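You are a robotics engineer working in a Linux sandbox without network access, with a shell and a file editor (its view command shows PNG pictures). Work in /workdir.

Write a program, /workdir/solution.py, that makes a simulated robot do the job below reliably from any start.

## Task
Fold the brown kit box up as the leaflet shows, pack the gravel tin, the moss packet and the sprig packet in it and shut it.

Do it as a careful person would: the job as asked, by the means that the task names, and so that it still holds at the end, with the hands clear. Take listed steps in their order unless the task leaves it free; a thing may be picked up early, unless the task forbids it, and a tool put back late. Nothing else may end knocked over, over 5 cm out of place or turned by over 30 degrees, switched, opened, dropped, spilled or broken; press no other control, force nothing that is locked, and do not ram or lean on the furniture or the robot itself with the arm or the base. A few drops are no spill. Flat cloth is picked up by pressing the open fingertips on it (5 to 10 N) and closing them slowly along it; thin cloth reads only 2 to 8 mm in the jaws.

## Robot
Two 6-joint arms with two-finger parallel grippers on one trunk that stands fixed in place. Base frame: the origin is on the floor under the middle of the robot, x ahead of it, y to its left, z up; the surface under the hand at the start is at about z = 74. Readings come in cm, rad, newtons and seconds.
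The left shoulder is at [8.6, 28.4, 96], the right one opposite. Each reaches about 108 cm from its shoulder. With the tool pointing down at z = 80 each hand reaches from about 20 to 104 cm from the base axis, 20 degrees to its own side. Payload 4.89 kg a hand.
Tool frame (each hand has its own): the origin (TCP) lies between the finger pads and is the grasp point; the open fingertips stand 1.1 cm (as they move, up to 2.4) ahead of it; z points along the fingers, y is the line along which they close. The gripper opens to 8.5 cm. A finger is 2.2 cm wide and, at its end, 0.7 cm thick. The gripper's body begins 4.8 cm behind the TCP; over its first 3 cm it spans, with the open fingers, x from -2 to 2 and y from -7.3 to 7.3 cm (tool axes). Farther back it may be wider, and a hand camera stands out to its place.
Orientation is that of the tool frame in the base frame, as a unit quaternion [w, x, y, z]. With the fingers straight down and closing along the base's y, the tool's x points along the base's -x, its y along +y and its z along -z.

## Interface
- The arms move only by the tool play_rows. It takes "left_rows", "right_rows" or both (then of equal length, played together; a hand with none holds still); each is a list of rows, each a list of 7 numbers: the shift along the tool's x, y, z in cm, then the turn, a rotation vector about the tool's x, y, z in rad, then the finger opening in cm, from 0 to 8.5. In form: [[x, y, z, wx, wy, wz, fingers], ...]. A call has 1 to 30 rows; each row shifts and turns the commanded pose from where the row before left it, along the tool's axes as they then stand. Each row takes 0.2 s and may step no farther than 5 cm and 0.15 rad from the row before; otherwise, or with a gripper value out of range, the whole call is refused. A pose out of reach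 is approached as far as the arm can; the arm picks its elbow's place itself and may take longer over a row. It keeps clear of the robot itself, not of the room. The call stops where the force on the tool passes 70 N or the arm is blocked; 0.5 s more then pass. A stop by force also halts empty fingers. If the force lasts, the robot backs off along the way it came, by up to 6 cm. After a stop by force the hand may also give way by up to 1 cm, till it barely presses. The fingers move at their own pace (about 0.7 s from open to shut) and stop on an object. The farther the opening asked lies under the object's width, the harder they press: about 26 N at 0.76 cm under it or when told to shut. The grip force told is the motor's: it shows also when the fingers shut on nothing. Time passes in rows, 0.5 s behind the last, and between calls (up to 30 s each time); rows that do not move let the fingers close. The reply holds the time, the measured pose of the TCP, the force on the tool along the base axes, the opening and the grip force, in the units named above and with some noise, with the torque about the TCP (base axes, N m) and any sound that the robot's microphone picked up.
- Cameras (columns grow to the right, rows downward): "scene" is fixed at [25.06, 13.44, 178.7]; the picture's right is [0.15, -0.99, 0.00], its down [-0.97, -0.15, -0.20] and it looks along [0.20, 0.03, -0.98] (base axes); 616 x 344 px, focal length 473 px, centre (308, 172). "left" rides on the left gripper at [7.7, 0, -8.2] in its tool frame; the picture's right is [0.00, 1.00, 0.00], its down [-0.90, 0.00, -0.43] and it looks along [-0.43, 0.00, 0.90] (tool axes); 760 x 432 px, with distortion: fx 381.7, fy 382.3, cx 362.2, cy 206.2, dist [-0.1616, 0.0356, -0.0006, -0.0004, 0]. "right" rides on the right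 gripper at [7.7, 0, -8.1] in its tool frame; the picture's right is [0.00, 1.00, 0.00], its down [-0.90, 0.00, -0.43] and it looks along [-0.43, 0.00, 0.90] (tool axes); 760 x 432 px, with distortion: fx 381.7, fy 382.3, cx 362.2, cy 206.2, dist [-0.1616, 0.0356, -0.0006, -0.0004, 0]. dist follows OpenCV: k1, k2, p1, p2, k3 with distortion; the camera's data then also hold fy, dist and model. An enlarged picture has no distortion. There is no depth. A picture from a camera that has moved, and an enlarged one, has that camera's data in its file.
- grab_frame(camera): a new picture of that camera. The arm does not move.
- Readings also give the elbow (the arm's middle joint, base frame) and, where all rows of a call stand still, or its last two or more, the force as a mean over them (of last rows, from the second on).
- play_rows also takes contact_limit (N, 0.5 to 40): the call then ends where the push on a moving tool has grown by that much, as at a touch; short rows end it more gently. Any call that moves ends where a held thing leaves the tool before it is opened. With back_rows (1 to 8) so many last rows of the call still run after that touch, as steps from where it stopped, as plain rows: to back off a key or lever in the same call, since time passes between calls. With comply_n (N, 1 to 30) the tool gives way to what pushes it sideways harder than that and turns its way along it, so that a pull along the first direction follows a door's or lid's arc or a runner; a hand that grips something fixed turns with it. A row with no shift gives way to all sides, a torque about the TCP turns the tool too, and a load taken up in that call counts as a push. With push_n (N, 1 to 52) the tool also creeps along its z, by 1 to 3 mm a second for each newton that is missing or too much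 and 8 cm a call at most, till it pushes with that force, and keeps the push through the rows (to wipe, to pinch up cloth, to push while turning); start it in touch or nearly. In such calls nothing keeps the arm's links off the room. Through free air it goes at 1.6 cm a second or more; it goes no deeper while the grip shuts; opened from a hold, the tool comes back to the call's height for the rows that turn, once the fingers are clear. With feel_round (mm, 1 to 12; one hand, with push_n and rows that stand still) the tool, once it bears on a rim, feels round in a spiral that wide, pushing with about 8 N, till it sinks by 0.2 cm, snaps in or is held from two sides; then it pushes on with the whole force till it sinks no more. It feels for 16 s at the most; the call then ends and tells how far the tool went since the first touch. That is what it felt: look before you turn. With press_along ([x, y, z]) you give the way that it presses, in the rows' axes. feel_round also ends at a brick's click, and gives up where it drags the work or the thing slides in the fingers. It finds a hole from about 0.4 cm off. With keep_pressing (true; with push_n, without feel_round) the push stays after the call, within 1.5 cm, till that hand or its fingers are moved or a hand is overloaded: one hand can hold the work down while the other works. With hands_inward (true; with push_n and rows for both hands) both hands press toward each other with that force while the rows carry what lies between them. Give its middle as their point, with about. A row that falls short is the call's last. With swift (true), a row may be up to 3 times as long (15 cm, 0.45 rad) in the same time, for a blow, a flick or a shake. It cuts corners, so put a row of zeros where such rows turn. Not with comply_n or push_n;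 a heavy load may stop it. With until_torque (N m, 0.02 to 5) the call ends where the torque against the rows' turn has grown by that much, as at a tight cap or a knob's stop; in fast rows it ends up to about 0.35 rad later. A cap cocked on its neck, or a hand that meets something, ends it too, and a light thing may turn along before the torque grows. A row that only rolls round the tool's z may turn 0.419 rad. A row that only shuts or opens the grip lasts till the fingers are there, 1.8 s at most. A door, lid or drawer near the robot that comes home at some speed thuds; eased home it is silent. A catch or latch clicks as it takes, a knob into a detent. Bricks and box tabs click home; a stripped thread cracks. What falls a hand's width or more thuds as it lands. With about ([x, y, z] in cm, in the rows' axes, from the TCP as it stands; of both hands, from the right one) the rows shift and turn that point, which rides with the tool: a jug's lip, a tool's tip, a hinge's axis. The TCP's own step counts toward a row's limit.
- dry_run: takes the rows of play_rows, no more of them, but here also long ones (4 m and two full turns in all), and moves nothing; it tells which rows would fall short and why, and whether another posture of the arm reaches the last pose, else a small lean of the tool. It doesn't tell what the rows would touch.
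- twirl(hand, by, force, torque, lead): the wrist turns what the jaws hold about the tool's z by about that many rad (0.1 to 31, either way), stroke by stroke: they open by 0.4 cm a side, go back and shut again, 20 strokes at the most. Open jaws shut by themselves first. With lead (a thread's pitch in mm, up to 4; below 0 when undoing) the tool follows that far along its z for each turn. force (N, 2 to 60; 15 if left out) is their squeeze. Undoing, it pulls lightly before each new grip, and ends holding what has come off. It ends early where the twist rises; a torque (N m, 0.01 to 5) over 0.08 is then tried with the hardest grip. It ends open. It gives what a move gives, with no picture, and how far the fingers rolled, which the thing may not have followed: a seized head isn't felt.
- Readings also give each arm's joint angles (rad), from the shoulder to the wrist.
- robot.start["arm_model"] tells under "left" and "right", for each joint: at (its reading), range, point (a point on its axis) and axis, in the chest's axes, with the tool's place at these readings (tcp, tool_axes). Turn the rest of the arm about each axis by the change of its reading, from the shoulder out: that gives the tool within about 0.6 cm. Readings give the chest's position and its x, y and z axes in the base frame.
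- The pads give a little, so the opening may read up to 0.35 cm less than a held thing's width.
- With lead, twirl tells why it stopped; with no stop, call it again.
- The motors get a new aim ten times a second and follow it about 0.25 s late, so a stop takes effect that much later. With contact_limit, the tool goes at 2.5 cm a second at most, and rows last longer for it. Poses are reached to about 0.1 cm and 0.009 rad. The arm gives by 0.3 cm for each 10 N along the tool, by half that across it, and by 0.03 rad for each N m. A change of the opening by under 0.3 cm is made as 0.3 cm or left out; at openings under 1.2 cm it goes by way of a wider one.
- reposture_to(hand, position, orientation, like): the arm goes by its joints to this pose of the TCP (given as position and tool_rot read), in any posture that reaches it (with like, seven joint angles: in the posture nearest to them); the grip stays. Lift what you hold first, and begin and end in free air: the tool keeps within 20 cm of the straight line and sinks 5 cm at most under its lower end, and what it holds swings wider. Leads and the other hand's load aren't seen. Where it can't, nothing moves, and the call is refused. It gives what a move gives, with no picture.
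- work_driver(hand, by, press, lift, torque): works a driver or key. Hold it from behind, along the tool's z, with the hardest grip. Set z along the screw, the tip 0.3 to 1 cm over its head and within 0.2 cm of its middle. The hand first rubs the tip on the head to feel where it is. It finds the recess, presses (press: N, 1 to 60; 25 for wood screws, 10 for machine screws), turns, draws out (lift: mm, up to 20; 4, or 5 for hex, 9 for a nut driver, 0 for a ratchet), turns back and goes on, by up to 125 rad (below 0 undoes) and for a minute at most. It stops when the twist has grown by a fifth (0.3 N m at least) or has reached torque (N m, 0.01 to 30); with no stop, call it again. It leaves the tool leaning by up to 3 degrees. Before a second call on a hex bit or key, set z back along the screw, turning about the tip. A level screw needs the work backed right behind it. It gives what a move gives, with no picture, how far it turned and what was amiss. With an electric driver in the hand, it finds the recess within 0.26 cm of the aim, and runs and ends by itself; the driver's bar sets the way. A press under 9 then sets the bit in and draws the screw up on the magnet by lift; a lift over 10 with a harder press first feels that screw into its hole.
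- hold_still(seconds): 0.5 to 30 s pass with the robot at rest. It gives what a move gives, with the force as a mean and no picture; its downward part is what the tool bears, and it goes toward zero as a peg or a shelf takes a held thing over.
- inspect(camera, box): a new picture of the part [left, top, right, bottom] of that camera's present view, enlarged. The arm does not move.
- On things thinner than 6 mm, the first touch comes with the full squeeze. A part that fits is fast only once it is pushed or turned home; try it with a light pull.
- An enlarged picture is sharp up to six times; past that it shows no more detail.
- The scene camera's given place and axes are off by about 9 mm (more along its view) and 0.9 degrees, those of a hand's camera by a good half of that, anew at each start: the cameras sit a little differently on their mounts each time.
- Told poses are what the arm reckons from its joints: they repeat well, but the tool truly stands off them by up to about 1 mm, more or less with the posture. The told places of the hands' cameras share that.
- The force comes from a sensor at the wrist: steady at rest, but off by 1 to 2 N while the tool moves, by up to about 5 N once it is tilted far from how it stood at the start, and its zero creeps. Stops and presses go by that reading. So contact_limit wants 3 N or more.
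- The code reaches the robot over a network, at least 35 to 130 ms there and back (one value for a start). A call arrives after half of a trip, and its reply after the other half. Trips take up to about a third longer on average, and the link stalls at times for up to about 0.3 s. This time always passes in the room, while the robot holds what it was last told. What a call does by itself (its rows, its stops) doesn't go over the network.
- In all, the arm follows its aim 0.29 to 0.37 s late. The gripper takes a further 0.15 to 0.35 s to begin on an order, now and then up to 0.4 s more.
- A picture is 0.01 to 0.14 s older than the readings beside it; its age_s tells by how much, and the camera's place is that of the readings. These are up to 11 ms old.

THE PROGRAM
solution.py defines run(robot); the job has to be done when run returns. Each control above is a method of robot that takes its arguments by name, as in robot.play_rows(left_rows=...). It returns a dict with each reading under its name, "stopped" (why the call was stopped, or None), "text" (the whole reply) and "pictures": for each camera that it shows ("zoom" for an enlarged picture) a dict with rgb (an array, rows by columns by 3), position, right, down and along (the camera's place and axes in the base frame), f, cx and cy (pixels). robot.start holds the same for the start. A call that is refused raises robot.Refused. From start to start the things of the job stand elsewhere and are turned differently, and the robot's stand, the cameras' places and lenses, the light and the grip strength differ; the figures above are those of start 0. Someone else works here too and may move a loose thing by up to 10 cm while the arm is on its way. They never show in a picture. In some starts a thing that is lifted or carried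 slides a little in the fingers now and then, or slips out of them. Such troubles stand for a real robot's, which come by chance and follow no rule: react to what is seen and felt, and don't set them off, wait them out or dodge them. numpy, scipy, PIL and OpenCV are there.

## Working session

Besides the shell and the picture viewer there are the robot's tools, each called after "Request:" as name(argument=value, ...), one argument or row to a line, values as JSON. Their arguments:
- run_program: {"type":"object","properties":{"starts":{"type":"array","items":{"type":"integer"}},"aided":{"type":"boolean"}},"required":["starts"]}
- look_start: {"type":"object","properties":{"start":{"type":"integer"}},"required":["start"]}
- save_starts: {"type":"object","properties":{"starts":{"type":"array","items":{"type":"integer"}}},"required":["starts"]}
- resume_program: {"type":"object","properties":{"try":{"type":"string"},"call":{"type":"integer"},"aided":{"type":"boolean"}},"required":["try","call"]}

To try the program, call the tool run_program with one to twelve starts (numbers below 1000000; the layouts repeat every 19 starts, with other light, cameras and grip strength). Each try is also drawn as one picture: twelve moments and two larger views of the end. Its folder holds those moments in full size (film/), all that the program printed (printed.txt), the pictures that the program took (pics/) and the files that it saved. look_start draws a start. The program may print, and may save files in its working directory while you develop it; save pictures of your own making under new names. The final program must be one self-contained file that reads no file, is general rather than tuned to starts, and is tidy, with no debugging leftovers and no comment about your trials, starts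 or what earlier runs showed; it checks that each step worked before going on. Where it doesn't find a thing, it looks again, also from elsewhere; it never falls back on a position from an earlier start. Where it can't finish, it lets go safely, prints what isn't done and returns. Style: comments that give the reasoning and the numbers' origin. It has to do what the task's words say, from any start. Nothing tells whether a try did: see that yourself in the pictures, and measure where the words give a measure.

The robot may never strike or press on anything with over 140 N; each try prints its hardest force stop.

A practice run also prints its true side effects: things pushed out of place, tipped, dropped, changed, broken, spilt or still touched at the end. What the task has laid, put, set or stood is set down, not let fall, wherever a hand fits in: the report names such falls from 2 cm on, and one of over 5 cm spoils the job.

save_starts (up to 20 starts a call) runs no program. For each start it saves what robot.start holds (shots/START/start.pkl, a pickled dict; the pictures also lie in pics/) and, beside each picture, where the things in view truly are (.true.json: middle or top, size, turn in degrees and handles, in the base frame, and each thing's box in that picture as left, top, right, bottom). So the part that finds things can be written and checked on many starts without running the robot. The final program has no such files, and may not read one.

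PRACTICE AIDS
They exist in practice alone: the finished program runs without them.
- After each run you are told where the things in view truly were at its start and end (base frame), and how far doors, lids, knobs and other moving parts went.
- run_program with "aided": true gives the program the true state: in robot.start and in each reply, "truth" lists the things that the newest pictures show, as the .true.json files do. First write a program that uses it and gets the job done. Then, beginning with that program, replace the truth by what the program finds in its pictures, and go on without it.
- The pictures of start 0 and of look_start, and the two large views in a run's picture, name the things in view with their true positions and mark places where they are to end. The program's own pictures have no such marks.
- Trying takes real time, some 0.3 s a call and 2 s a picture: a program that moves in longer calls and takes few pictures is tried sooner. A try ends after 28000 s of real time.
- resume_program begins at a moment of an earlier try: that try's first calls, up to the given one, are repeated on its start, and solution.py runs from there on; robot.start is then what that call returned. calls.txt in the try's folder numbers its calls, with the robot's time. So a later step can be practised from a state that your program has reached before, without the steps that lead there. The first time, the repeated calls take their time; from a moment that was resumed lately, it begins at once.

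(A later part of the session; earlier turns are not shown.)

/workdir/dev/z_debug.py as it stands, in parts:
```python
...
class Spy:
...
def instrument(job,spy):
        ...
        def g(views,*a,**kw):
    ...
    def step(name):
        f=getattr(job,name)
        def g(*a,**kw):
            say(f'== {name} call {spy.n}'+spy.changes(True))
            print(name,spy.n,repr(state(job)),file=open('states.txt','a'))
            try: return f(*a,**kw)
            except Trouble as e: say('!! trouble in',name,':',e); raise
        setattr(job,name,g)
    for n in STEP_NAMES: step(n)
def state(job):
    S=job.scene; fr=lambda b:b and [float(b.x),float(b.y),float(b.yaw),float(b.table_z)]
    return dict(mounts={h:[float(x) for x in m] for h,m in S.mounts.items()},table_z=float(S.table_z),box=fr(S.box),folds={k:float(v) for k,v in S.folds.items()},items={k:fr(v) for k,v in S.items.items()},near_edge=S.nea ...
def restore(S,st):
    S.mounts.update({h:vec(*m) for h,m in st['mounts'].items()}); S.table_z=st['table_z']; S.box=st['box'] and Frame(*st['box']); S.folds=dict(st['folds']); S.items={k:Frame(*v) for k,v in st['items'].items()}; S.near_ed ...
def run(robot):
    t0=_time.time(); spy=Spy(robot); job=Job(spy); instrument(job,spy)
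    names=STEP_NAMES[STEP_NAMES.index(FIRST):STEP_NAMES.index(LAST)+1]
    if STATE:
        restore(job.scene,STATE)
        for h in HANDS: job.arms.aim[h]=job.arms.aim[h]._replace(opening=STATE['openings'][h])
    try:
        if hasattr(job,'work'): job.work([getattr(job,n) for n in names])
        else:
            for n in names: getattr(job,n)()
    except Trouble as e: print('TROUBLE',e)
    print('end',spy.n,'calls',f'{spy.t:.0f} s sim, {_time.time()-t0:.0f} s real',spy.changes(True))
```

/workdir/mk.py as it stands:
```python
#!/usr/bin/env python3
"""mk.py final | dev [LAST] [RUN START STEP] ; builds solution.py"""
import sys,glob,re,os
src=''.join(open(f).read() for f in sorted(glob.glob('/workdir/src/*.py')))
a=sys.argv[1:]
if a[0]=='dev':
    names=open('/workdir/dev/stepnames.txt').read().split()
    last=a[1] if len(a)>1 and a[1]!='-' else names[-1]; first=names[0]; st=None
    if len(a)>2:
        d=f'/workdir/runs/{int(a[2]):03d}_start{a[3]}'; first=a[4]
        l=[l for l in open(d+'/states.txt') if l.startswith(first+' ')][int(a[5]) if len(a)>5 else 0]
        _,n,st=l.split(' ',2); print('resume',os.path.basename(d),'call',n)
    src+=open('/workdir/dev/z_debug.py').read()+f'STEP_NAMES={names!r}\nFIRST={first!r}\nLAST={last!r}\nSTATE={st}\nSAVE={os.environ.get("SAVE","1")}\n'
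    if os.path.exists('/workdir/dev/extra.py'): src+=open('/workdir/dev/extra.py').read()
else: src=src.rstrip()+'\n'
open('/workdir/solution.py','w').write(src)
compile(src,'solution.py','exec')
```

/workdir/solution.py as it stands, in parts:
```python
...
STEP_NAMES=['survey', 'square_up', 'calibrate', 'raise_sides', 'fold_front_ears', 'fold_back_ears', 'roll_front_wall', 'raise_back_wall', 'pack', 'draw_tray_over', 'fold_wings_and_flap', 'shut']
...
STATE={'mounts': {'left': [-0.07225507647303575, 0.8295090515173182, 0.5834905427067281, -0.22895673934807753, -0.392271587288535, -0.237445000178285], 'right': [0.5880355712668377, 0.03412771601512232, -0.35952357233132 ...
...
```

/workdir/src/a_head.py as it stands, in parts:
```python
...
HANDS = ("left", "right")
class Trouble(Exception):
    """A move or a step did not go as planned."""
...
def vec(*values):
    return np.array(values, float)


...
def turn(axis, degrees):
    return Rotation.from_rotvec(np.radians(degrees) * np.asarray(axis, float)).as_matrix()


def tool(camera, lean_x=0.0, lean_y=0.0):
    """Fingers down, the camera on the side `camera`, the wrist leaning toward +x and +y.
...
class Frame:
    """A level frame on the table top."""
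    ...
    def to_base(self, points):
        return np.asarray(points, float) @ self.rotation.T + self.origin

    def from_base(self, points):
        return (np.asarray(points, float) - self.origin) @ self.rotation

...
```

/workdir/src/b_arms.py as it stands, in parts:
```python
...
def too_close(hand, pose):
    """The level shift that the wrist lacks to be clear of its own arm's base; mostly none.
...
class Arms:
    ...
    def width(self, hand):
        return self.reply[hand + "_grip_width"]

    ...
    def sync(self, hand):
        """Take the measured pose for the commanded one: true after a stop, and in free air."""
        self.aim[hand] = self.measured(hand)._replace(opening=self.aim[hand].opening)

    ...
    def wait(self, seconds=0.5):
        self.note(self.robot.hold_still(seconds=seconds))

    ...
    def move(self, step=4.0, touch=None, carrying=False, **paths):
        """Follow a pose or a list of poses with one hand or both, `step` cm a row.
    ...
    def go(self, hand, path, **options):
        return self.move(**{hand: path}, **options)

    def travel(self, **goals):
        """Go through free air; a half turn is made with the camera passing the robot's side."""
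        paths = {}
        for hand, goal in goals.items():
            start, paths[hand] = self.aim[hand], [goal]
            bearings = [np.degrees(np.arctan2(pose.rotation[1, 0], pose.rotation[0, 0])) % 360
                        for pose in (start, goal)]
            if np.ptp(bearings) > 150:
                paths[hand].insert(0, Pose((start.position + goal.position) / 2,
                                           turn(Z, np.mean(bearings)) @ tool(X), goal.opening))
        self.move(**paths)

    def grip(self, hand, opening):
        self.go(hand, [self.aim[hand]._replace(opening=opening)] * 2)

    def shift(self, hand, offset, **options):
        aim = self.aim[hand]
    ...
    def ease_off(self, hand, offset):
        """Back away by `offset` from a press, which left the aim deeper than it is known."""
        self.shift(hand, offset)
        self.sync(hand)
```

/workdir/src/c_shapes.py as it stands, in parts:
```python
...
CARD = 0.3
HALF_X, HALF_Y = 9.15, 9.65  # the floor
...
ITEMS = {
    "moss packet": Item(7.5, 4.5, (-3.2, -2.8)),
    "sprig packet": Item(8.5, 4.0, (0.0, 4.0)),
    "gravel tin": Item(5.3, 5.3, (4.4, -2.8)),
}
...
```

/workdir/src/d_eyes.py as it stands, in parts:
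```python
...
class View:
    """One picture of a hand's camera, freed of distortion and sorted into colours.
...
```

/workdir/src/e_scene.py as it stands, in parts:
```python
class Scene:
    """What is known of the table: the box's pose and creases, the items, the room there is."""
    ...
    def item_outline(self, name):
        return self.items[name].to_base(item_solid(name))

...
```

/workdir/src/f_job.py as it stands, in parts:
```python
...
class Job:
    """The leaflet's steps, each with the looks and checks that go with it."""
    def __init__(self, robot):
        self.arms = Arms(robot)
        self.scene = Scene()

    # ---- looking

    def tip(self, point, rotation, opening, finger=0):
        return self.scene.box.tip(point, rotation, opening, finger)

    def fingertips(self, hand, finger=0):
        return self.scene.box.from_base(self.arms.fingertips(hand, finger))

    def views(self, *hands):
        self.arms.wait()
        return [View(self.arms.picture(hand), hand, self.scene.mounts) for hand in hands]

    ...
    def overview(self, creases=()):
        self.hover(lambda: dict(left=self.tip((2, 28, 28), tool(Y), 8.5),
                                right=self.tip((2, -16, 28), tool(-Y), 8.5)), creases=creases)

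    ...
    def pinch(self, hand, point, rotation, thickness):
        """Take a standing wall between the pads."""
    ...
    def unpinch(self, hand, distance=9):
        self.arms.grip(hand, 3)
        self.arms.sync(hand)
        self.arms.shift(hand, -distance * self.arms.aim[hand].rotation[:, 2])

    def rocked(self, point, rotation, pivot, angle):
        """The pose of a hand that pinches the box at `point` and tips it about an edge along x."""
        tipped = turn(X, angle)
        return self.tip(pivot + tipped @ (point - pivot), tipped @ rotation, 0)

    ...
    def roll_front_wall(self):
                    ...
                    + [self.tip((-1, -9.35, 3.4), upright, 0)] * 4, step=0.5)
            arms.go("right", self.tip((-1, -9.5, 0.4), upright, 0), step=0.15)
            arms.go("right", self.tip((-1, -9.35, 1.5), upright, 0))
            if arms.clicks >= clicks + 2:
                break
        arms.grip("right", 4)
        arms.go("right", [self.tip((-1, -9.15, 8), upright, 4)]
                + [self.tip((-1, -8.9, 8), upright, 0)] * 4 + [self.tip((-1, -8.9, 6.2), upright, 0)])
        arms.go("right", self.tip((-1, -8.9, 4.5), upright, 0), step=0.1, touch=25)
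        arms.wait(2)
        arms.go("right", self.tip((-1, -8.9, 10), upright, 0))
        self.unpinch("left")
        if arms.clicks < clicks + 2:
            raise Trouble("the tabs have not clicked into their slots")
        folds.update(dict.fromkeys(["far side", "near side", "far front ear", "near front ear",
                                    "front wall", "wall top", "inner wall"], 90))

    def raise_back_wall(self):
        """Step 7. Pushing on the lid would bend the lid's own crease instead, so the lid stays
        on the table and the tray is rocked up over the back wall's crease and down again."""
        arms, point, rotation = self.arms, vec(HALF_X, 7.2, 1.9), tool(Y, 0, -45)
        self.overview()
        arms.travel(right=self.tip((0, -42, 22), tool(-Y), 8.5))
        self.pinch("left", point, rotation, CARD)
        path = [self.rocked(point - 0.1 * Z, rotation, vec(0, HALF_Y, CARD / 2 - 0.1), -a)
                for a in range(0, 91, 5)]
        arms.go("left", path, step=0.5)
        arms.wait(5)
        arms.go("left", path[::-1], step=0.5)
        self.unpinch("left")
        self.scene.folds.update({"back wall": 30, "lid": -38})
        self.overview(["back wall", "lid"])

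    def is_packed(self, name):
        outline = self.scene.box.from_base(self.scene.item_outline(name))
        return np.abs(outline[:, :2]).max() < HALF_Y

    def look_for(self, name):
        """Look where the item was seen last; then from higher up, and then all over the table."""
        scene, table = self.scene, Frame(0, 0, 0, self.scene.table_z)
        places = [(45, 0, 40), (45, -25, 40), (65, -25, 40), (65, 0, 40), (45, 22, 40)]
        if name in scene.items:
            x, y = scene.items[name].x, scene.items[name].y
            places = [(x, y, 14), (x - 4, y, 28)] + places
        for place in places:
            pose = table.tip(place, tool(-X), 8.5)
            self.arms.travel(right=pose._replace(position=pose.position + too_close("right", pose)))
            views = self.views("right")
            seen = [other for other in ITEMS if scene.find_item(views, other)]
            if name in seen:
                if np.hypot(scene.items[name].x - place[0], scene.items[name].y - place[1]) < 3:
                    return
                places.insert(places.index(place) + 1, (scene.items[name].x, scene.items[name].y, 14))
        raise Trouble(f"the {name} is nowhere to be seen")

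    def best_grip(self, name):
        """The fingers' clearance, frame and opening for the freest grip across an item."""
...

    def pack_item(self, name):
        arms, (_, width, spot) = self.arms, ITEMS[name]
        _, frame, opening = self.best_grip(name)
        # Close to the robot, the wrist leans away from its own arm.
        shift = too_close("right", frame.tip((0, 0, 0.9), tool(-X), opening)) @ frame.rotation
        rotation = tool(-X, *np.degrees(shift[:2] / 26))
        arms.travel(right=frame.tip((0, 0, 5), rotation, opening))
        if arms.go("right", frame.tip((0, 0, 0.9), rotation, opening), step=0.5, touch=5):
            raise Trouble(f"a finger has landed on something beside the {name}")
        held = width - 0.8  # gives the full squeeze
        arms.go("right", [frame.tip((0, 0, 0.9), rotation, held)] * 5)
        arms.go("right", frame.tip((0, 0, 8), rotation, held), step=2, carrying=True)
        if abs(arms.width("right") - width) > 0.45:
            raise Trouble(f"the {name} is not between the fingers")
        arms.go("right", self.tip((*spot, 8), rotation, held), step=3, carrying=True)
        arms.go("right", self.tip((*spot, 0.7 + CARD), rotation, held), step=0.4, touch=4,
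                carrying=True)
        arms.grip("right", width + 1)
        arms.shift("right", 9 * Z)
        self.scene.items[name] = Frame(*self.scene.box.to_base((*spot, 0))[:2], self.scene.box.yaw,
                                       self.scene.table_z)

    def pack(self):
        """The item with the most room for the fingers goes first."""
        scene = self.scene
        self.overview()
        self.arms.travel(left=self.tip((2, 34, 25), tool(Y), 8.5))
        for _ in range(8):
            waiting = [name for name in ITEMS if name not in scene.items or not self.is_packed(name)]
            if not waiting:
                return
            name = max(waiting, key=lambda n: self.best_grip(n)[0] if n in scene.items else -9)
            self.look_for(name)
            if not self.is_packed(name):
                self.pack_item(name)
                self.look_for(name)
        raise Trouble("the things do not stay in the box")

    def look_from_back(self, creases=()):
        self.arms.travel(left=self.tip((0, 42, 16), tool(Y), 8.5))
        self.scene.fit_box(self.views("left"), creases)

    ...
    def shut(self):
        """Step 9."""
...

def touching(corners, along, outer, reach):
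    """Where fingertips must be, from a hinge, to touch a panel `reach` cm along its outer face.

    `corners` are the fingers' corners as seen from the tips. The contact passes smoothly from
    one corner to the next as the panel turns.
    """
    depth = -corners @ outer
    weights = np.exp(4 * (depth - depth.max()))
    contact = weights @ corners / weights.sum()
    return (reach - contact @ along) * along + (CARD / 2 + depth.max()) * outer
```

```bash
cd /workdir
python3 - <<'E'
p='src/f_job.py'; s=open(p).read()
a=s.index('    def raise_back_wall('); b=s.index('    def is_packed(')
s=s[:a]+'''    def raise_back_wall(self):
        """Step 7. Pushing on the lid would bend the lid's own crease instead, so the lid stays
        on the table and the tray is stood up over the back wall's crease and let down again.

        The left hand keeps the crease on the table. The half newton metre that it takes would
        turn the card between the pads, so the right hand pushes from under the floor.
        """
        arms, point, rotation = self.arms, vec(HALF_X, 7.2, 1.9), tool(Y, 0, -45)
        lifter = tool(-X, 0, -40)

        def rocking(angles):
            return [self.rocked(point - 0.1 * Z, rotation, vec(0, HALF_Y, 0.05), -a) for a in angles]

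        def lifting(angles):
            # The floor's front edge lies on the finger's flank at first, later on its tip.
            return [self.tip(vec(-3, HALF_Y, 0) + turn(X, -a)
                             @ (0, -17.4, -np.interp(a, (20, 35, 50, 90), (2.6, 1.85, 1.25, 0.6))),
                             lifter, 0) for a in angles]

        self.overview()
        aside = self.tip((-3, -36, 16), lifter, 0)
        arms.travel(right=aside)
        self.pinch("left", point, rotation, CARD)
        arms.go("left", rocking(range(0, 21, 5)), step=0.5)
        arms.go("right", self.tip((-3, -14, 5), lifter, 0))
        arms.go("right", [self.tip((-3, y, 1.1), lifter, 0) for y in (-11.5, -9)] + lifting([20]),
                step=1)
        arms.move(left=rocking(range(20, 93, 4)), right=lifting(range(20, 93, 4)), step=1.5)
        arms.wait(6)
        arms.go("right", [self.tip((-3, -12, 22), lifter, 0), aside])
        arms.go("left", rocking(range(90, -1, -5)), step=0.5)
        self.unpinch("left")
        self.scene.folds.update({"back wall": 30, "lid": 0})
        self.overview(["back wall", "lid"])
        if self.scene.folds["back wall"] < 17:
            raise Trouble("the back wall has not kept its crease")

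'''+s[b:]
s=s.replace('''        arms.go("right", self.tip((-1, -8.9, 4.5), upright, 0), step=0.1, touch=25)
        arms.wait(2)
''','''        arms.go("right", self.tip((-1, -8.9, 4.1), upright, 0), step=0.1, touch=38)
        arms.wait(4)
''')
open(p,'w').write(s)
E
./mk.py dev - 60 0 roll_front_wall
```

```text
resume 060_start0 call 119
```

Request:
resume_program(
  try="060_start0",
  call=119,
  aided=true,
)

```text
start 0: the program ran to its end; ended at 432 s after 93 calls; force stops 0; side effects: gravel tin was let fall 4 cm into its place; picture: runs/064_start0/film.png
truly, at the start (base frame, cm): brown kit box middle [42.5, 22.5, 74.1], turned -8.0 degrees; gravel tin middle [48.6, -15.0, 75.0], turned -128.0 degrees; brown kit box inside top [42.5, 22.7, 74.3], turned -8.0 degrees; moss packet middle [36.6, -18.9, 75.0], turned 28.0 degrees; sprig packet middle [67.0, -2.5, 75.0], turned -123.0 degrees; leaflet middle [77.9, 28.3, 87.3], turned -91.0 degrees; brown kit box right lid wing middle [56.8, 45.1, 74.1], turned to 0.0 degrees (shut 90.0, open 0.0); brown kit box right back ear middle [56.0, 32.9, 74.1], turned to 0.0 degrees (shut 90.0, open 0.0); brown kit box lid middle [46.0, 46.4, 74.1], turned to 0.0 degrees (shut 90.0, open 0.0); brown kit box back wall middle [44.3, 34.7, 74.1], turned to -0.0 degrees (shut 90.0, open 0.0); brown kit box right side middle [54.2, 20.8, 74.1], turned to 0.0 degrees (shut 90.0, open 0.0); brown kit box lid flap middle [47.7, 57.6, 74.1], turned to 0.0 degrees (shut 90.0, open 0.0); brown kit box right front ear middle [52.4, 8.6, 74.1], turned to -0.0 degrees (shut 90.0, open 0.0); brown kit box left lid wing middle [35.4, 48.3, 74.1], turned to 0.0 degrees (shut 90.0, open 0.0); brown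 kit box left back ear middle [32.6, 36.4, 74.1], turned to 0.0 degrees (shut 90.0, open 0.0); brown kit box inner wall middle [39.8, 4.4, 74.1], turned to -0.0 degrees (shut 90.0, open 0.0)
truly, at the end (base frame, cm): brown kit box middle [46.4, 22.1, 74.1], turned -2.0 degrees; gravel tin middle [48.7, -15.7, 75.0], turned -127.0 degrees; brown kit box inside top [46.4, 22.2, 74.3], turned -2.0 degrees; moss packet middle [42.9, 19.5, 75.3], turned -2.0 degrees; sprig packet middle [46.6, 26.2, 75.3], turned 177.0 degrees; brown kit box lid flap middle [47.5, 54.2, 86.7], turned to 0.1 degrees (shut 90.0, open 0.0); brown kit box lid middle [47.2, 44.3, 81.3], turned to -1.5 degrees (shut 90.0, open 0.0); brown kit box right lid wing middle [58.0, 44.2, 81.5], turned to 1.4 degrees (shut 90.0, open 0.0); brown kit box left lid wing middle [36.4, 45.0, 81.4], turned to 0.1 degrees (shut 90.0, open 0.0); brown kit box wall top middle [46.1, 12.7, 79.5], turned to 76.5 degrees (shut 90.0, open 0.0); brown kit box front wall middle [46.0, 12.4, 76.8], turned to 89.7 degrees (shut 90.0, open 0.0); brown kit box right front ear middle [52.2, 12.5, 76.7], turned to 89.6 degrees (shut 90.0, open 0.0); brown kit box inner wall middle [46.1, 13.1, 77.0], turned to 102.5 degrees (shut 90.0, open 0.0); brown kit box left front ear middle [39.8, 13.0, 76.9], turned to 89.9 degrees (shut 90.0, open 0.0); brown kit box back wall middle [46.8, 34.0, 75.5], turned to 30.4 degrees (shut 90.0, open 0.0); brown kit box right back ear middle [52.9, 31.3, 76.7], turned to 87.0 degrees (shut 90.0, open 0.0)
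truly, parts that move: brown kit box right lid wing turns from 90 (shut) to 0 (open) degrees: 0 at the start, 0 to 1.4 on the way, 1.4 at the end; brown kit box right back ear turns from 90 (shut) to 0 (open) degrees: 0 at the start, 0 to 89.6 on the way, 87 at the end; brown kit box lid turns from 90 (shut) to 0 (open) degrees: 0 at the start, -1.5 to 2.6 on the way, -1.5 at the end; brown kit box back wall turns from 90 (shut) to 0 (open) degrees: -0 at the start, -0 to 89.5 on the way, 30.4 at the end; brown kit box right side turns from 90 (shut) to 0 (open) degrees: 0 at the start, 0 to 91.4 on the way, 91 at the end; brown kit box lid flap turns from 90 (shut) to 0 (open) degrees: 0 at the start, 0 to 0.1 on the way, 0.1 at the end; brown kit box right front ear turns from 90 (shut) to 0 (open) degrees: -0 at the start, -0 to 96.8 on the way, 89.6 at the end; brown kit box left lid wing turns from 90 (shut) to 0 (open) degrees: 0 at the start, 0 to 0.1 on the way, 0.1 at the end
TROUBLE stopped in row 4 (right hand): the held thing left the tool; the commanded pose is now the measured one
end 93 calls 432 s sim, 117 s real  NS=88 FS=91 NFE=90 FFE=90 NBE=83 FBE=87 FW=90 WT=76 IW=102 BW=30 LID=-2 FWG=1
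```

```bash
cd /workdir; cut -c1-160 runs/064_start0/log.txt | sed -n '25,/== pack/p';  cut -c1-160 runs/064_start0/log.txt | sed -n '/== shut/,$p'
```

```text
  24   299 play r[-0.91 -9.33  2.07] w0.97 F[-2 -1 33] WT=81 IW=100 heard: click, click
  25   300 play r[-0.91 -9.33  2.07] w0.97 F[ 3  0 10]
  26   302 play r[-0.93 -9.35  2.29] w4.05 F[-1  0  0] WT=79
  27   304 play r[-1.11 -8.91  6.32] w0.00 F[-1 -1  0]
  28   309 play r[-1.11 -8.78  5.54] w0.00 F[-5 -4 29] NS=89 WT=91 IW=88
  29   314 hold WT=94 IW=85
  30   315 play r[-1.01 -8.88 10.11] w0.00 F[0 0 0]
  31   316 play l[9.15 2.03 1.71] w2.99 F[ 0  1 -1]
  32   317 play l[9.04 6.53 9.53] w2.99 F[ 0  1 -1]
== raise_back_wall call 32 NS=90 FS=90 NFE=90 FFE=90 NBE=77 FBE=79 FW=90 WT=94 IW=85
  33   321 play l[ 1.94 28.07 28.01] w8.51 F[ 0 -1  0] r[  1.99 -15.97  28.13] w8.51 F[0 0 0]
  34   322 hold
   #2 fit_box [46.4  22.23 -2.09] z73.98 err [-0.12  0.15 -0.26] 
  37   325 play r[ -3.03 -35.95  16.14] w0.00 F[ 1 -1  0]
  38   329 play l[9.07 0.88 8.23] w2.99 F[ 0 -1  1]
  39   333 play l[9.1  7.28 1.95] w2.99 F[ 0 -2  2]
  40   335 play l[9.09 7.32 1.9 ] w0.28 F[ 0 -1  1]
  41   337 play l[9.17 8.   2.67] w0.28 F[ 1 -3  5] BW=14 LID=3 off[0.02 0.37 0.22] tilt16
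  42   339 play r[ -3.09 -14.02   5.15] w0.00 F[ 1 -1  0] off[0.02 0.39 0.22] tilt16
  43   342 play r[-3.17 -7.73  3.45] w0.00 F[-1 -5 -3] FWG=1 off[-0.    0.67 -0.42] tilt17
  44   346 play l[ 9.14 11.57  2.45] w0.32 F[-1  1 -1] r[-3.1   9.71 17.48] w0.00 F[ 1 -2  0] NS=88 FS=91 FBE=90 WT=76 IW=103 BW=90 LID=1 off[ 0.32 10.15 -1.69]
  45   353 hold off[ 0.32 10.15 -1.69] tilt90
  46   356 play r[ -3.06 -36.    16.19] w0.00 F[ 1 -1  0] NBE=90 off[ 0.32 10.09 -1.35] tilt90
  47   360 play l[9.11 7.27 1.92] w0.28 F[0 1 4] NBE=83 FBE=87 BW=30 LID=-2 tilt1
  48   362 play l[9.12 7.23 1.84] w2.99 F[ 0 -1  1]
  49   363 play l[9.13 0.87 8.28] w2.99 F[0 0 0]
  50   366 play l[ 2.11 28.04 28.08] w8.51 F[1 0 1] r[  1.98 -15.95  28.12] w8.51 F[ 0 -1  0]
  51   368 hold
   #3 fit_box [46.16 22.24 -2.54] z73.98 err [-0.21  0.18 -0.41] back wall=30/30.4 lid=-1/-1.5 
== pack call 53 NS=88 FS=91 NFE=90 FFE=90 NBE=83 FBE=87 FW=90 WT=76 IW=102 BW=30 LID=-2 FWG=1
```

```bash
cd /workdir; cut -c1-200 runs/064_start0/log.txt | sed -n '/== pack/,$p' | grep -v find_item; cut -c1-200 runs/063_start0/log.txt | sed -n '/== pack/,/== draw/p' | tail -16; tail -4 runs/050_start0/printed.txt | cut -c1-200; grep -n "" runs/064_start0/calls.txt | tail -4 | cut -c1-300
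```

```text
== pack call 53 NS=88 FS=91 NFE=90 FFE=90 NBE=83 FBE=87 FW=90 WT=76 IW=102 BW=30 LID=-2 FWG=1
  54   369 play l[ 2.14 28.04 28.07] w8.51 F[0 0 0] r[  2.02 -15.95  28.12] w8.51 F[ 0 -1  0]
  55   370 hold
   #4 fit_box [46.16 22.24 -2.55] z73.98 err [-0.2   0.18 -0.42] 
  58   371 play l[ 2.13 34.02 25.09] w8.51 F[0 0 1]
  59   374 play r[ -7.76 -41.76  14.16] w8.51 F[0 0 0]
  60   375 hold
  62   377 play r[ -7.84 -41.55   5.18] w7.04 F[ 0 -1  1]
  63   379 play r[ -7.84 -41.55   1.04] w7.04 F[-1  0  0]
  64   381 play r[ -7.83 -41.53   1.13] w4.44 F[0 0 0]
  65   383 play r[ -7.8  -41.55   8.29] w4.44 F[-1  0  0]
  66   386 play r[-3.3  -2.8   8.14] w4.44 F[-1  0  0]
  67   391 play r[-3.26 -2.85  1.4 ] w4.44 F[0 0 1] STOP touch
  68   392 play r[-3.26 -2.84  1.58] w5.52 F[ 0 -1  0]
  69   393 play r[-3.28 -2.87 10.57] w5.52 F[0 0 0]
  70   395 play r[-3.17 -2.84 13.96] w8.51 F[-1 -1  0]
  71   396 hold
  73   398 play r[ 21.73 -24.05  13.99] w8.51 F[0 0 0]
  74   399 hold
  76   402 play r[ 21.81 -23.87   5.02] w6.51 F[ 0 -1  0]
  77   404 play r[ 21.82 -23.84   0.85] w6.51 F[ 0 -1  0]
  78   407 play r[ 21.79 -23.85   0.93] w3.91 F[ 0 -1  0]
  79   408 play r[ 21.86 -23.87   8.  ] w3.91 F[ 0 -1  0]
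  80   411 play r[-0.06  4.04  8.03] w3.91 F[-1 -1  0]
  81   416 play r[0.01 4.01 1.21] w3.91 F[ 0 -1  1] STOP touch
  82   417 play r[0.01 4.01 1.37] w5.04 F[0 0 0]
  83   418 play r[-0.1   4.   10.37] w5.04 F[-1  0  0]
  84   420 play r[-0.09  3.96 14.  ] w8.51 F[0 0 0]
  85   421 hold
  87   424 play r[  4.59 -37.04  13.87] w8.51 F[-1  0  0]
  88   425 hold
  90   426 play r[  4.07 -37.09   4.93] w7.84 F[0 0 0]
  91   429 play r[  4.08 -37.09   0.72] w7.84 F[0 0 0]
  92   431 play r[  4.06 -37.09   0.9 ] w5.29 F[0 0 0]
  93   432 play r[  4.11 -37.07   7.81] w4.37 F[0 0 0] STOP stopped in row 4 (right hand): the held thing left the tool; the comma
!! trouble in pack : stopped in row 4 (right hand): the held thing left the tool; the commanded pose is now the measured one
   #18 find_item sprig packet [46.51 26.38 -2.  ] err [ 0.11 -0.02  0.  ] 
   #19 find_item gravel tin [ 48.65 -15.01   0.  ] err [  0.05  -0.01 -52.  ] 
  87   411 play r[  4.07 -37.28   5.24] w7.84 F[-1  0  0]
  88   414 play r[  4.06 -37.32   1.1 ] w7.84 F[ 0 -1  0]
  89   416 play r[  4.07 -37.33   1.19] w5.29 F[ 0 -1  0]
  90   418 play r[  4.   -37.25   8.33] w5.29 F[ 0 -1 -1]
  91   421 play r[ 4.25 -2.73  8.14] w5.29 F[ 0 -1 -1]
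  92   425 play r[ 4.3  -2.86  1.48] w5.29 F[-1 -1  1] STOP touch
  93   426 play r[ 4.3  -2.85  1.69] w6.28 F[-1  0  0]
  94   428 play r[ 4.31 -2.85 10.72] w6.28 F[ 0 -1  0]
  95   429 play r[ 4.36 -2.81 14.  ] w8.51 F[ 0 -1  0]
  96   430 hold
   #20 find_item moss packet [42.83 19.61 -3.  ] err [ 0.03 -0.09  0.  ] 
   #21 find_item sprig packet [46.51 26.38 -2.  ] err [ 0.11 -0.02  0.  ] 
   #22 find_item gravel tin [50.67 19.38  0.  ] err [  0.17   0.08 -49.  ] 
== draw_tray_over call 97 NS=88 FS=90 NFE=90 FFE=90 NBE=77 FBE=79 FW=90 WT=74 IW=104 BW=9 LID=-2
631 up      [-0.07 -6.9  14.04] [ 0.5 -0.9 -0.5] BW=88 LID=93 LW=89 RW=90 FL=87 | [42.2, -7.9, 74.1] 0 t0
666 wait    [ -0.06 -24.98  20.06] [-0.3 -0.  -0.3] BW=88 LID=93 LW=89 RW=90 FL=87 | [42.2, -7.9, 74.1] 0 t0
696 wait    [ -0.06 -24.99  20.06] [-0.4 -0.2 -0.2] BW=88 LID=93 LW=89 RW=90 FL=87 | [42.2, -7.9, 74.1] 0 t0
727 wait    [ -0.06 -24.98  20.06] [-0.4 -0.6  0. ] BW=88 LID=93 LW=89 RW=90 FL=87 | [42.2, -7.9, 74.1] 0 t0
209:209 426.3 s play_rows
210:210 428.8 s play_rows
211:211 431.1 s play_rows
212:212 432.4 s play_rows
```

```bash
cd /workdir
python3 - <<'E'
p='src/b_arms.py'; s=open(p).read()
s=s.replace('''        """Go through free air; a half turn is made with the camera passing the robot's side."""
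''','''        """Go through free air and come to rest there, which clears the aims of old errors.

        A half turn is made with the camera passing the robot's side.
        """
''')
s=s.replace('''        self.move(**paths)

    def grip''','''        self.move(**paths)
        self.wait()
        for hand in goals:
            self.sync(hand)

    def grip''')
open(p,'w').write(s)
p='src/f_job.py'; s=open(p).read()
s=s.replace('''        self.arms.wait()
        return [View(''','''        return [View(''')
s=s.replace('''        self.scene = Scene()
''','''        self.scene = Scene()
        self.set_down = set()  # the items that the hand has laid in the box
''')
a=s.index('    def is_packed('); b=s.index('    def look_for(')
s=s[:a]+'''    def is_packed(self, name):
        """An item that has merely fallen into the box does not count: it is laid properly."""
        return name in self.set_down and np.abs(
            self.scene.box.from_base(self.scene.item_outline(name))[:, :2]).max() < HALF_Y

'''+s[b:]
a=s.index('    def pack_item('); b=s.index('    def look_from_back(')
s=s[:a]+'''    def pack_item(self, name):
        arms, (_, width, spot) = self.arms, ITEMS[name]
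        _, frame, opening = self.best_grip(name)
        # Close to the robot, the wrist leans away from its own arm.
        shift = too_close("right", frame.tip((0, 0, 0.9), tool(-X), opening)) @ frame.rotation
        rotation = tool(-X, *np.degrees(shift[:2] / 26))
        self.set_down.discard(name)
        arms.travel(right=frame.tip((0, 0, 8), rotation, opening))
        if arms.go("right", frame.tip((0, 0, 0.8), rotation, opening), step=0.5, touch=5):
            raise Trouble(f"a finger has landed on something beside the {name}")
        held = width - 0.8  # gives the full squeeze
        # Carried at 9 cm, an item clears the walls even if it sags in the fingers.
        for path, step in (([frame.tip((0, 0, 0.8), rotation, held)] * 5, 1),
                           (frame.tip((0, 0, 9), rotation, held), 2),
                           (self.tip((*spot, 9), rotation, held), 3)):
            arms.go("right", path, step=step, carrying=True)
            if abs(arms.width("right") - width) > 0.45:
                raise Trouble(f"the {name} is not between the fingers")
        arms.go("right", self.tip((*spot, 0.6 + CARD), rotation, held), step=0.4, touch=4,
                carrying=True)
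        self.set_down.add(name)
        self.scene.items[name] = Frame(*self.scene.box.to_base((*spot, 0))[:2], self.scene.box.yaw,
                                       self.scene.table_z)
        arms.grip("right", width + 1)
        arms.shift("right", 9 * Z)

    def pack(self):
        """The item with the most room for the fingers goes first."""
        scene = self.scene
        self.overview()
        self.arms.travel(left=self.tip((2, 34, 25), tool(Y), 8.5))
        for _ in range(10):
            waiting = [name for name in ITEMS if not self.is_packed(name)]
            if not waiting:
                return
            name = max(waiting, key=lambda n: self.best_grip(n)[0] if n in scene.items else -9)
            self.look_for(name)
            try:
                self.pack_item(name)
            except Trouble as trouble:
                print(f"Trying again: {trouble}")
                self.let_go()
            else:
                self.look_for(name)
        raise Trouble("the things do not stay in the box")

'''+s[b:]
a=s.index('\n\ndef touching(')
s=s[:a]+'''
    # ---- carrying on after trouble

    def let_go(self):
        """Set down what hangs in the fingers, open them and draw both hands back and up."""
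        arms = self.arms
        for hand in HANDS:
            height = arms.fingertips(hand)[2] - self.scene.table_z
            if arms.width(hand) > max(3, arms.aim[hand].opening + 0.3) and height > 1.5:
                arms.shift(hand, (1 - height) * Z, step=0.4, touch=4)
        for hand in ("right", "left"):
            if arms.fingertips(hand)[2] - self.scene.table_z < 24:
                arms.grip(hand, min(max(arms.width(hand) + 1.5, 3), 8.5))
                arms.ease_off(hand, -8 * arms.aim[hand].rotation[:, 2])
                arms.shift(hand, max(0, self.scene.table_z + 26 - arms.fingertips(hand)[2]) * Z)

    def work(self, steps):
        """Each step has three attempts, and starts each with a fresh look."""
        for index, step in enumerate(steps):
            for _ in range(3):
                try:
                    step()
                    break
                except (Trouble, self.arms.robot.Refused) as trouble:
                    print(f"Trouble in {step.__name__}: {trouble}")
                    self.let_go()
            else:
                print("Not done:", ", ".join(left.__name__ for left in steps[index:]))
                return
        print("The box is folded, packed and shut.")
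'''+s[a:]+'''

def run(robot):
    job = Job(robot)
    job.work([job.survey, job.square_up, job.calibrate, job.raise_sides, job.fold_front_ears,
              job.fold_back_ears, job.roll_front_wall, job.raise_back_wall, job.pack,
              job.draw_tray_over, job.fold_wings_and_flap, job.shut])
'''
open(p,'w').write(s)
p='dev/z_debug.py'; s=open(p).read()
s=s.replace("        setattr(job,name,g)\n    for n in STEP_NAMES","        g.__name__=name; setattr(job,name,g)\n    for n in STEP_NAMES")
s=s.replace("openings={h:","set_down=sorted(job.set_down),openings={h:")
s=s.replace("        restore(job.scene,STATE)\n","        restore(job.scene,STATE); job.set_down=set(STATE.get('set_down',()))\n")
open(p,'w').write(s)
E
./mk.py dev - 64 0 pack; grep -c . runs/064_start0/calls.txt; head -3 runs/064_start0/states.txt | cut -c1-40
```

```text
resume 064_start0 call 53
212
roll_front_wall 0 {'mounts': {'left': [-
raise_back_wall 32 {'mounts': {'left': [
pack 53 {'mounts': {'left': [-0.07225507
```

```bash
cd /workdir; python3 - <<'E'
p='mk.py'; s=open(p).read()
s=s.replace("print('resume',os.path.basename(d),'call',n)","tot=re.search(r'^end (\\d+)',open(d+'/printed.txt').read(),re.M); off=len(open(d+'/calls.txt').readlines())-int(tot.group(1)) if tot else 0; print('resume',os.path.basename(d),'call',int(n)+off,'(offset',off,')')")
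open(p,'w').write(s)
E
./mk.py dev - 64 0 pack
```

```text
resume 064_start0 call 172 (offset 119 )
```

Request:
resume_program(
  try="064_start0",
  call=172,
  aided=true,
)

```text
start 0: the program ran to its end; ended at 840 s after 300 calls; force stops 0; side effects: none; picture: runs/065_start0/film.png
truly, at the start (base frame, cm): brown kit box middle [42.5, 22.5, 74.1], turned -8.0 degrees; gravel tin middle [48.6, -15.0, 75.0], turned -128.0 degrees; brown kit box inside top [42.5, 22.7, 74.3], turned -8.0 degrees; moss packet middle [36.6, -18.9, 75.0], turned 28.0 degrees; sprig packet middle [67.0, -2.5, 75.0], turned -123.0 degrees; leaflet middle [77.9, 28.3, 87.3], turned -91.0 degrees; brown kit box right lid wing middle [56.8, 45.1, 74.1], turned to 0.0 degrees (shut 90.0, open 0.0); brown kit box right back ear middle [56.0, 32.9, 74.1], turned to 0.0 degrees (shut 90.0, open 0.0); brown kit box lid middle [46.0, 46.4, 74.1], turned to 0.0 degrees (shut 90.0, open 0.0); brown kit box back wall middle [44.3, 34.7, 74.1], turned to -0.0 degrees (shut 90.0, open 0.0); brown kit box right side middle [54.2, 20.8, 74.1], turned to 0.0 degrees (shut 90.0, open 0.0); brown kit box lid flap middle [47.7, 57.6, 74.1], turned to 0.0 degrees (shut 90.0, open 0.0); brown kit box right front ear middle [52.4, 8.6, 74.1], turned to -0.0 degrees (shut 90.0, open 0.0); brown kit box left lid wing middle [35.4, 48.3, 74.1], turned to 0.0 degrees (shut 90.0, open 0.0); brown kit box left back ear middle [32.6, 36.4, 74.1], turned to 0.0 degrees (shut 90.0, open 0.0); brown kit box inner wall middle [39.8, 4.4, 74.1], turned to -0.0 degrees (shut 90.0, open 0.0)
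truly, at the end (base frame, cm): brown kit box middle [46.2, 22.5, 74.1], turned -2.0 degrees; gravel tin middle [48.6, -15.0, 75.0], turned -128.0 degrees; brown kit box inside top [46.3, 22.6, 74.3], turned -2.0 degrees; moss packet middle [42.7, 20.0, 75.3], turned -2.0 degrees; sprig packet middle [58.1, 8.1, 75.0], turned -131.0 degrees; brown kit box lid flap middle [47.2, 54.7, 86.6], turned to 0.1 degrees (shut 90.0, open 0.0); brown kit box lid middle [46.9, 44.8, 81.2], turned to -1.7 degrees (shut 90.0, open 0.0); brown kit box right lid wing middle [57.7, 44.7, 81.4], turned to 1.4 degrees (shut 90.0, open 0.0); brown kit box wall top middle [46.0, 13.1, 79.5], turned to 78.0 degrees (shut 90.0, open 0.0); brown kit box left lid wing middle [36.1, 45.4, 81.4], turned to 0.1 degrees (shut 90.0, open 0.0); brown kit box right front ear middle [52.1, 12.9, 76.8], turned to 89.6 degrees (shut 90.0, open 0.0); brown kit box inner wall middle [46.0, 13.5, 77.0], turned to 101.1 degrees (shut 90.0, open 0.0); brown kit box front wall middle [46.0, 12.8, 76.8], turned to 89.6 degrees (shut 90.0, open 0.0); brown kit box right side middle [55.3, 22.2, 76.8], turned to 90.9 degrees (shut 90.0, open 0.0); brown kit box left front ear middle [39.7, 13.3, 76.9], turned to 89.9 degrees (shut 90.0, open 0.0); brown kit box back wall middle [46.6, 34.4, 75.5], turned to 30.2 degrees (shut 90.0, open 0.0)
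truly, parts that move: brown kit box right lid wing turns from 90 (shut) to 0 (open) degrees: 0 at the start, 0 to 1.4 on the way, 1.4 at the end; brown kit box right back ear turns from 90 (shut) to 0 (open) degrees: 0 at the start, 0 to 89.6 on the way, 86.8 at the end; brown kit box lid turns from 90 (shut) to 0 (open) degrees: 0 at the start, -1.7 to 2.6 on the way, -1.7 at the end; brown kit box back wall turns from 90 (shut) to 0 (open) degrees: -0 at the start, -0 to 89.5 on the way, 30.2 at the end; brown kit box right side turns from 90 (shut) to 0 (open) degrees: 0 at the start, 0 to 91.4 on the way, 90.9 at the end; brown kit box lid flap turns from 90 (shut) to 0 (open) degrees: 0 at the start, 0 to 0.1 on the way, 0.1 at the end; brown kit box right front ear turns from 90 (shut) to 0 (open) degrees: -0 at the start, -0 to 96.8 on the way, 89.6 at the end; brown kit box left lid wing turns from 90 (shut) to 0 (open) degrees: 0 at the start, 0 to 0.1 on the way, 0.1 at the end
Trying again: stopped in row 9 (right hand): the held thing left the tool; the commanded pose is now the measured one
Trying again: a finger has landed on something beside the sprig packet
Trying again: a finger has landed on something beside the sprig packet
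Trying again: a finger has landed on something beside the sprig packet
Trying again: a finger has landed on something beside the sprig packet
Trying again: a finger has landed on something beside the sprig packet
Trying again: a finger has landed on something beside the sprig packet
Trying again: a finger has landed on something beside the sprig packet
Trying again: a finger has landed on something beside the sprig packet
Trouble in pack: the things do not stay in the box
Trying again: a finger has landed on something beside the sprig packet
Trying again: a finger has landed on something beside the sprig packet
Trying again: a finger has landed on something beside the sprig packet
Trying again: a finger has landed on something beside the sprig packet
Trying again: a finger has landed on something beside the sprig packet
Trying again: a finger has landed on something beside the sprig packet
Trying again: a finger has landed on something beside the sprig packet
Trying again: a finger has landed on something beside the sprig packet
Trying again: a finger has landed on something beside the sprig packet
Trying again: a finger has landed on something beside the sprig packet
Trouble in pack: the things do not stay in the box
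Trying again: a finger has landed on something beside the sprig packet
Trying again: a finger has landed on something beside the sprig packet
Trying again: a finger has landed on something beside the sprig packet
Trying again: a finger has landed on something beside the sprig packet
Trying again: a finger has landed on something beside the sprig packet
Trying again: a finger has landed on something beside the sprig packet
Trying again: a finger has landed on something beside the sprig packet
Trying again: a finger has landed on something beside the sprig packet
Trying again: a finger has landed on something beside the sprig packet
Trying again: a finger has landed on something beside the sprig packet
Trouble in pack: the things do not stay in the box
Not done: pack, draw_tray_over, fold_wings_and_flap, shut
end 300 calls 840 s sim, 207 s real  NS=88 FS=91 NFE=90 FFE=90 NBE=83 FBE=87 FW=90 WT=78 IW=101 BW=30 LID=-2 FWG=1
```

```bash
cd /workdir; cut -c1-160 runs/065_start0/log.txt | sed -n '/== shut/,$p'
```

```text
(no output)
```

```bash
cd /workdir; cut -c1-200 runs/065_start0/log.txt | sed -n '20,62p'; ls runs/065_start0/*.pkl | sed -n '8,16p'
```

```text
  18   397 play r[-3.32 -2.85 10.64] w5.52 F[ 0 -1  0] off[ 0.25 -0.18  0.57]
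  19   399 play r[-3.22 -2.82 13.99] w8.51 F[ 0 -1  0] off[ 0.25 -0.18  0.57]
  20   400 hold off[ 0.25 -0.18  0.57]
   #5 find_item moss packet [42.89 19.61 -2.  ] err [0.09 0.01 0.  ] 
   #6 find_item sprig packet [66.8  -2.67 55.  ] err [-0.2  -0.17 -2.  ] 
   #7 find_item gravel tin [ 49.27 -14.87   0.  ] err [  0.67   0.13 -52.  ] 
  22   402 play r[ 21.7  -24.02  14.07] w8.51 F[-1 -1  0]
  23   403 hold
   #8 find_item moss packet [42.89 19.61 -2.  ] err [0.09 0.01 0.  ] 
   #9 find_item sprig packet [66.98 -2.39 56.  ] err [-0.02  0.11 -1.  ] 
   #10 find_item gravel tin [ 49.27 -14.87   0.  ] err [  0.67   0.13 -52.  ] 
  25   406 play r[ 21.88 -23.67   7.96] w6.51 F[0 0 0]
  26   407 hold
  27   411 play r[ 21.85 -23.64   0.79] w6.51 F[-1  0  0]
  28   413 play r[ 21.84 -23.68   0.9 ] w3.91 F[-1  0  0]
  29   414 play r[ 21.85 -23.67   9.03] w3.91 F[ 0 -1  0]
  30   417 play r[ 5.85 -3.39  8.95] w3.24 F[ 0 -1  0] off[ 0.25 -0.18  0.57] STOP stopped in row 9 (right hand): the held thing left the tool; the comma
  31   418 play r[ 5.82 -3.37  9.15] w4.76 F[ 0 -1  0] off[ 0.25 -0.18  0.57]
  32   419 play r[ 5.85 -3.4  17.15] w4.76 F[ 0 -1  0] off[ 0.26 -0.18  0.47]
  33   420 play r[ 5.81 -3.44 26.01] w4.76 F[0 0 0]
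  34   423 play r[ 21.83 -23.77  14.02] w8.51 F[0 0 0]
  35   424 hold
   #11 find_item moss packet [42.89 19.61 -2.  ] err [0.09 0.01 0.  ] 
   #12 find_item sprig packet [58.05  8.18 49.  ] err [-0.05  0.08  0.  ] 
   #13 find_item gravel tin [ 49.27 -14.87   0.  ] err [  0.67   0.13 -52.  ] 
  37   425 play r[ 12.47 -13.57  13.97] w8.51 F[ 0 -1  0]
  38   426 hold
   #14 find_item moss packet [42.89 19.61 -2.  ] err [0.09 0.01 0.  ] 
   #15 find_item sprig packet [58.05  8.13 49.  ] err [-0.05  0.03  0.  ] 
   #16 find_item gravel tin [ 49.27 -14.87   0.  ] err [  0.67   0.13 -52.  ] 
  40   428 play r[ 12.49 -13.58   8.04] w6.51 F[0 0 0]
  41   430 hold
  42   433 play r[ 12.58 -13.55   1.49] w6.51 F[ 0 -1  1] off[ 0.25 -0.16  0.7 ] STOP touch
  43   435 play r[ 12.58 -13.56   1.97] w8.05 F[0 0 0]
  44   436 play r[ 12.47 -13.58   9.98] w8.05 F[ 0 -1  0]
  45   438 play r[ 12.47 -13.57  25.94] w8.05 F[0 0 0]
  46   440 play r[ 12.52 -13.54  13.94] w8.51 F[0 0 0]
  47   441 hold
   #17 find_item moss packet [42.89 19.61 -2.  ] err [ 0.09 -0.19  0.  ] 
   #18 find_item sprig packet [58.03  8.12 49.  ] err [-0.07  0.02  0.  ] 
   #19 find_item gravel tin [ 49.27 -14.87   0.  ] err [  0.67   0.13 -52.  ] 
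  49   443 play r[ 12.57 -13.56   7.96] w6.51 F[0 0 0]
  50   444 hold
runs/065_start0/f008_find_item.pkl
runs/065_start0/f009_find_item.pkl
runs/065_start0/f010_find_item.pkl
runs/065_start0/f011_find_item.pkl
runs/065_start0/f012_find_item.pkl
runs/065_start0/f013_find_item.pkl
runs/065_start0/f014_find_item.pkl
runs/065_start0/f015_find_item.pkl
runs/065_start0/f016_find_item.pkl
```

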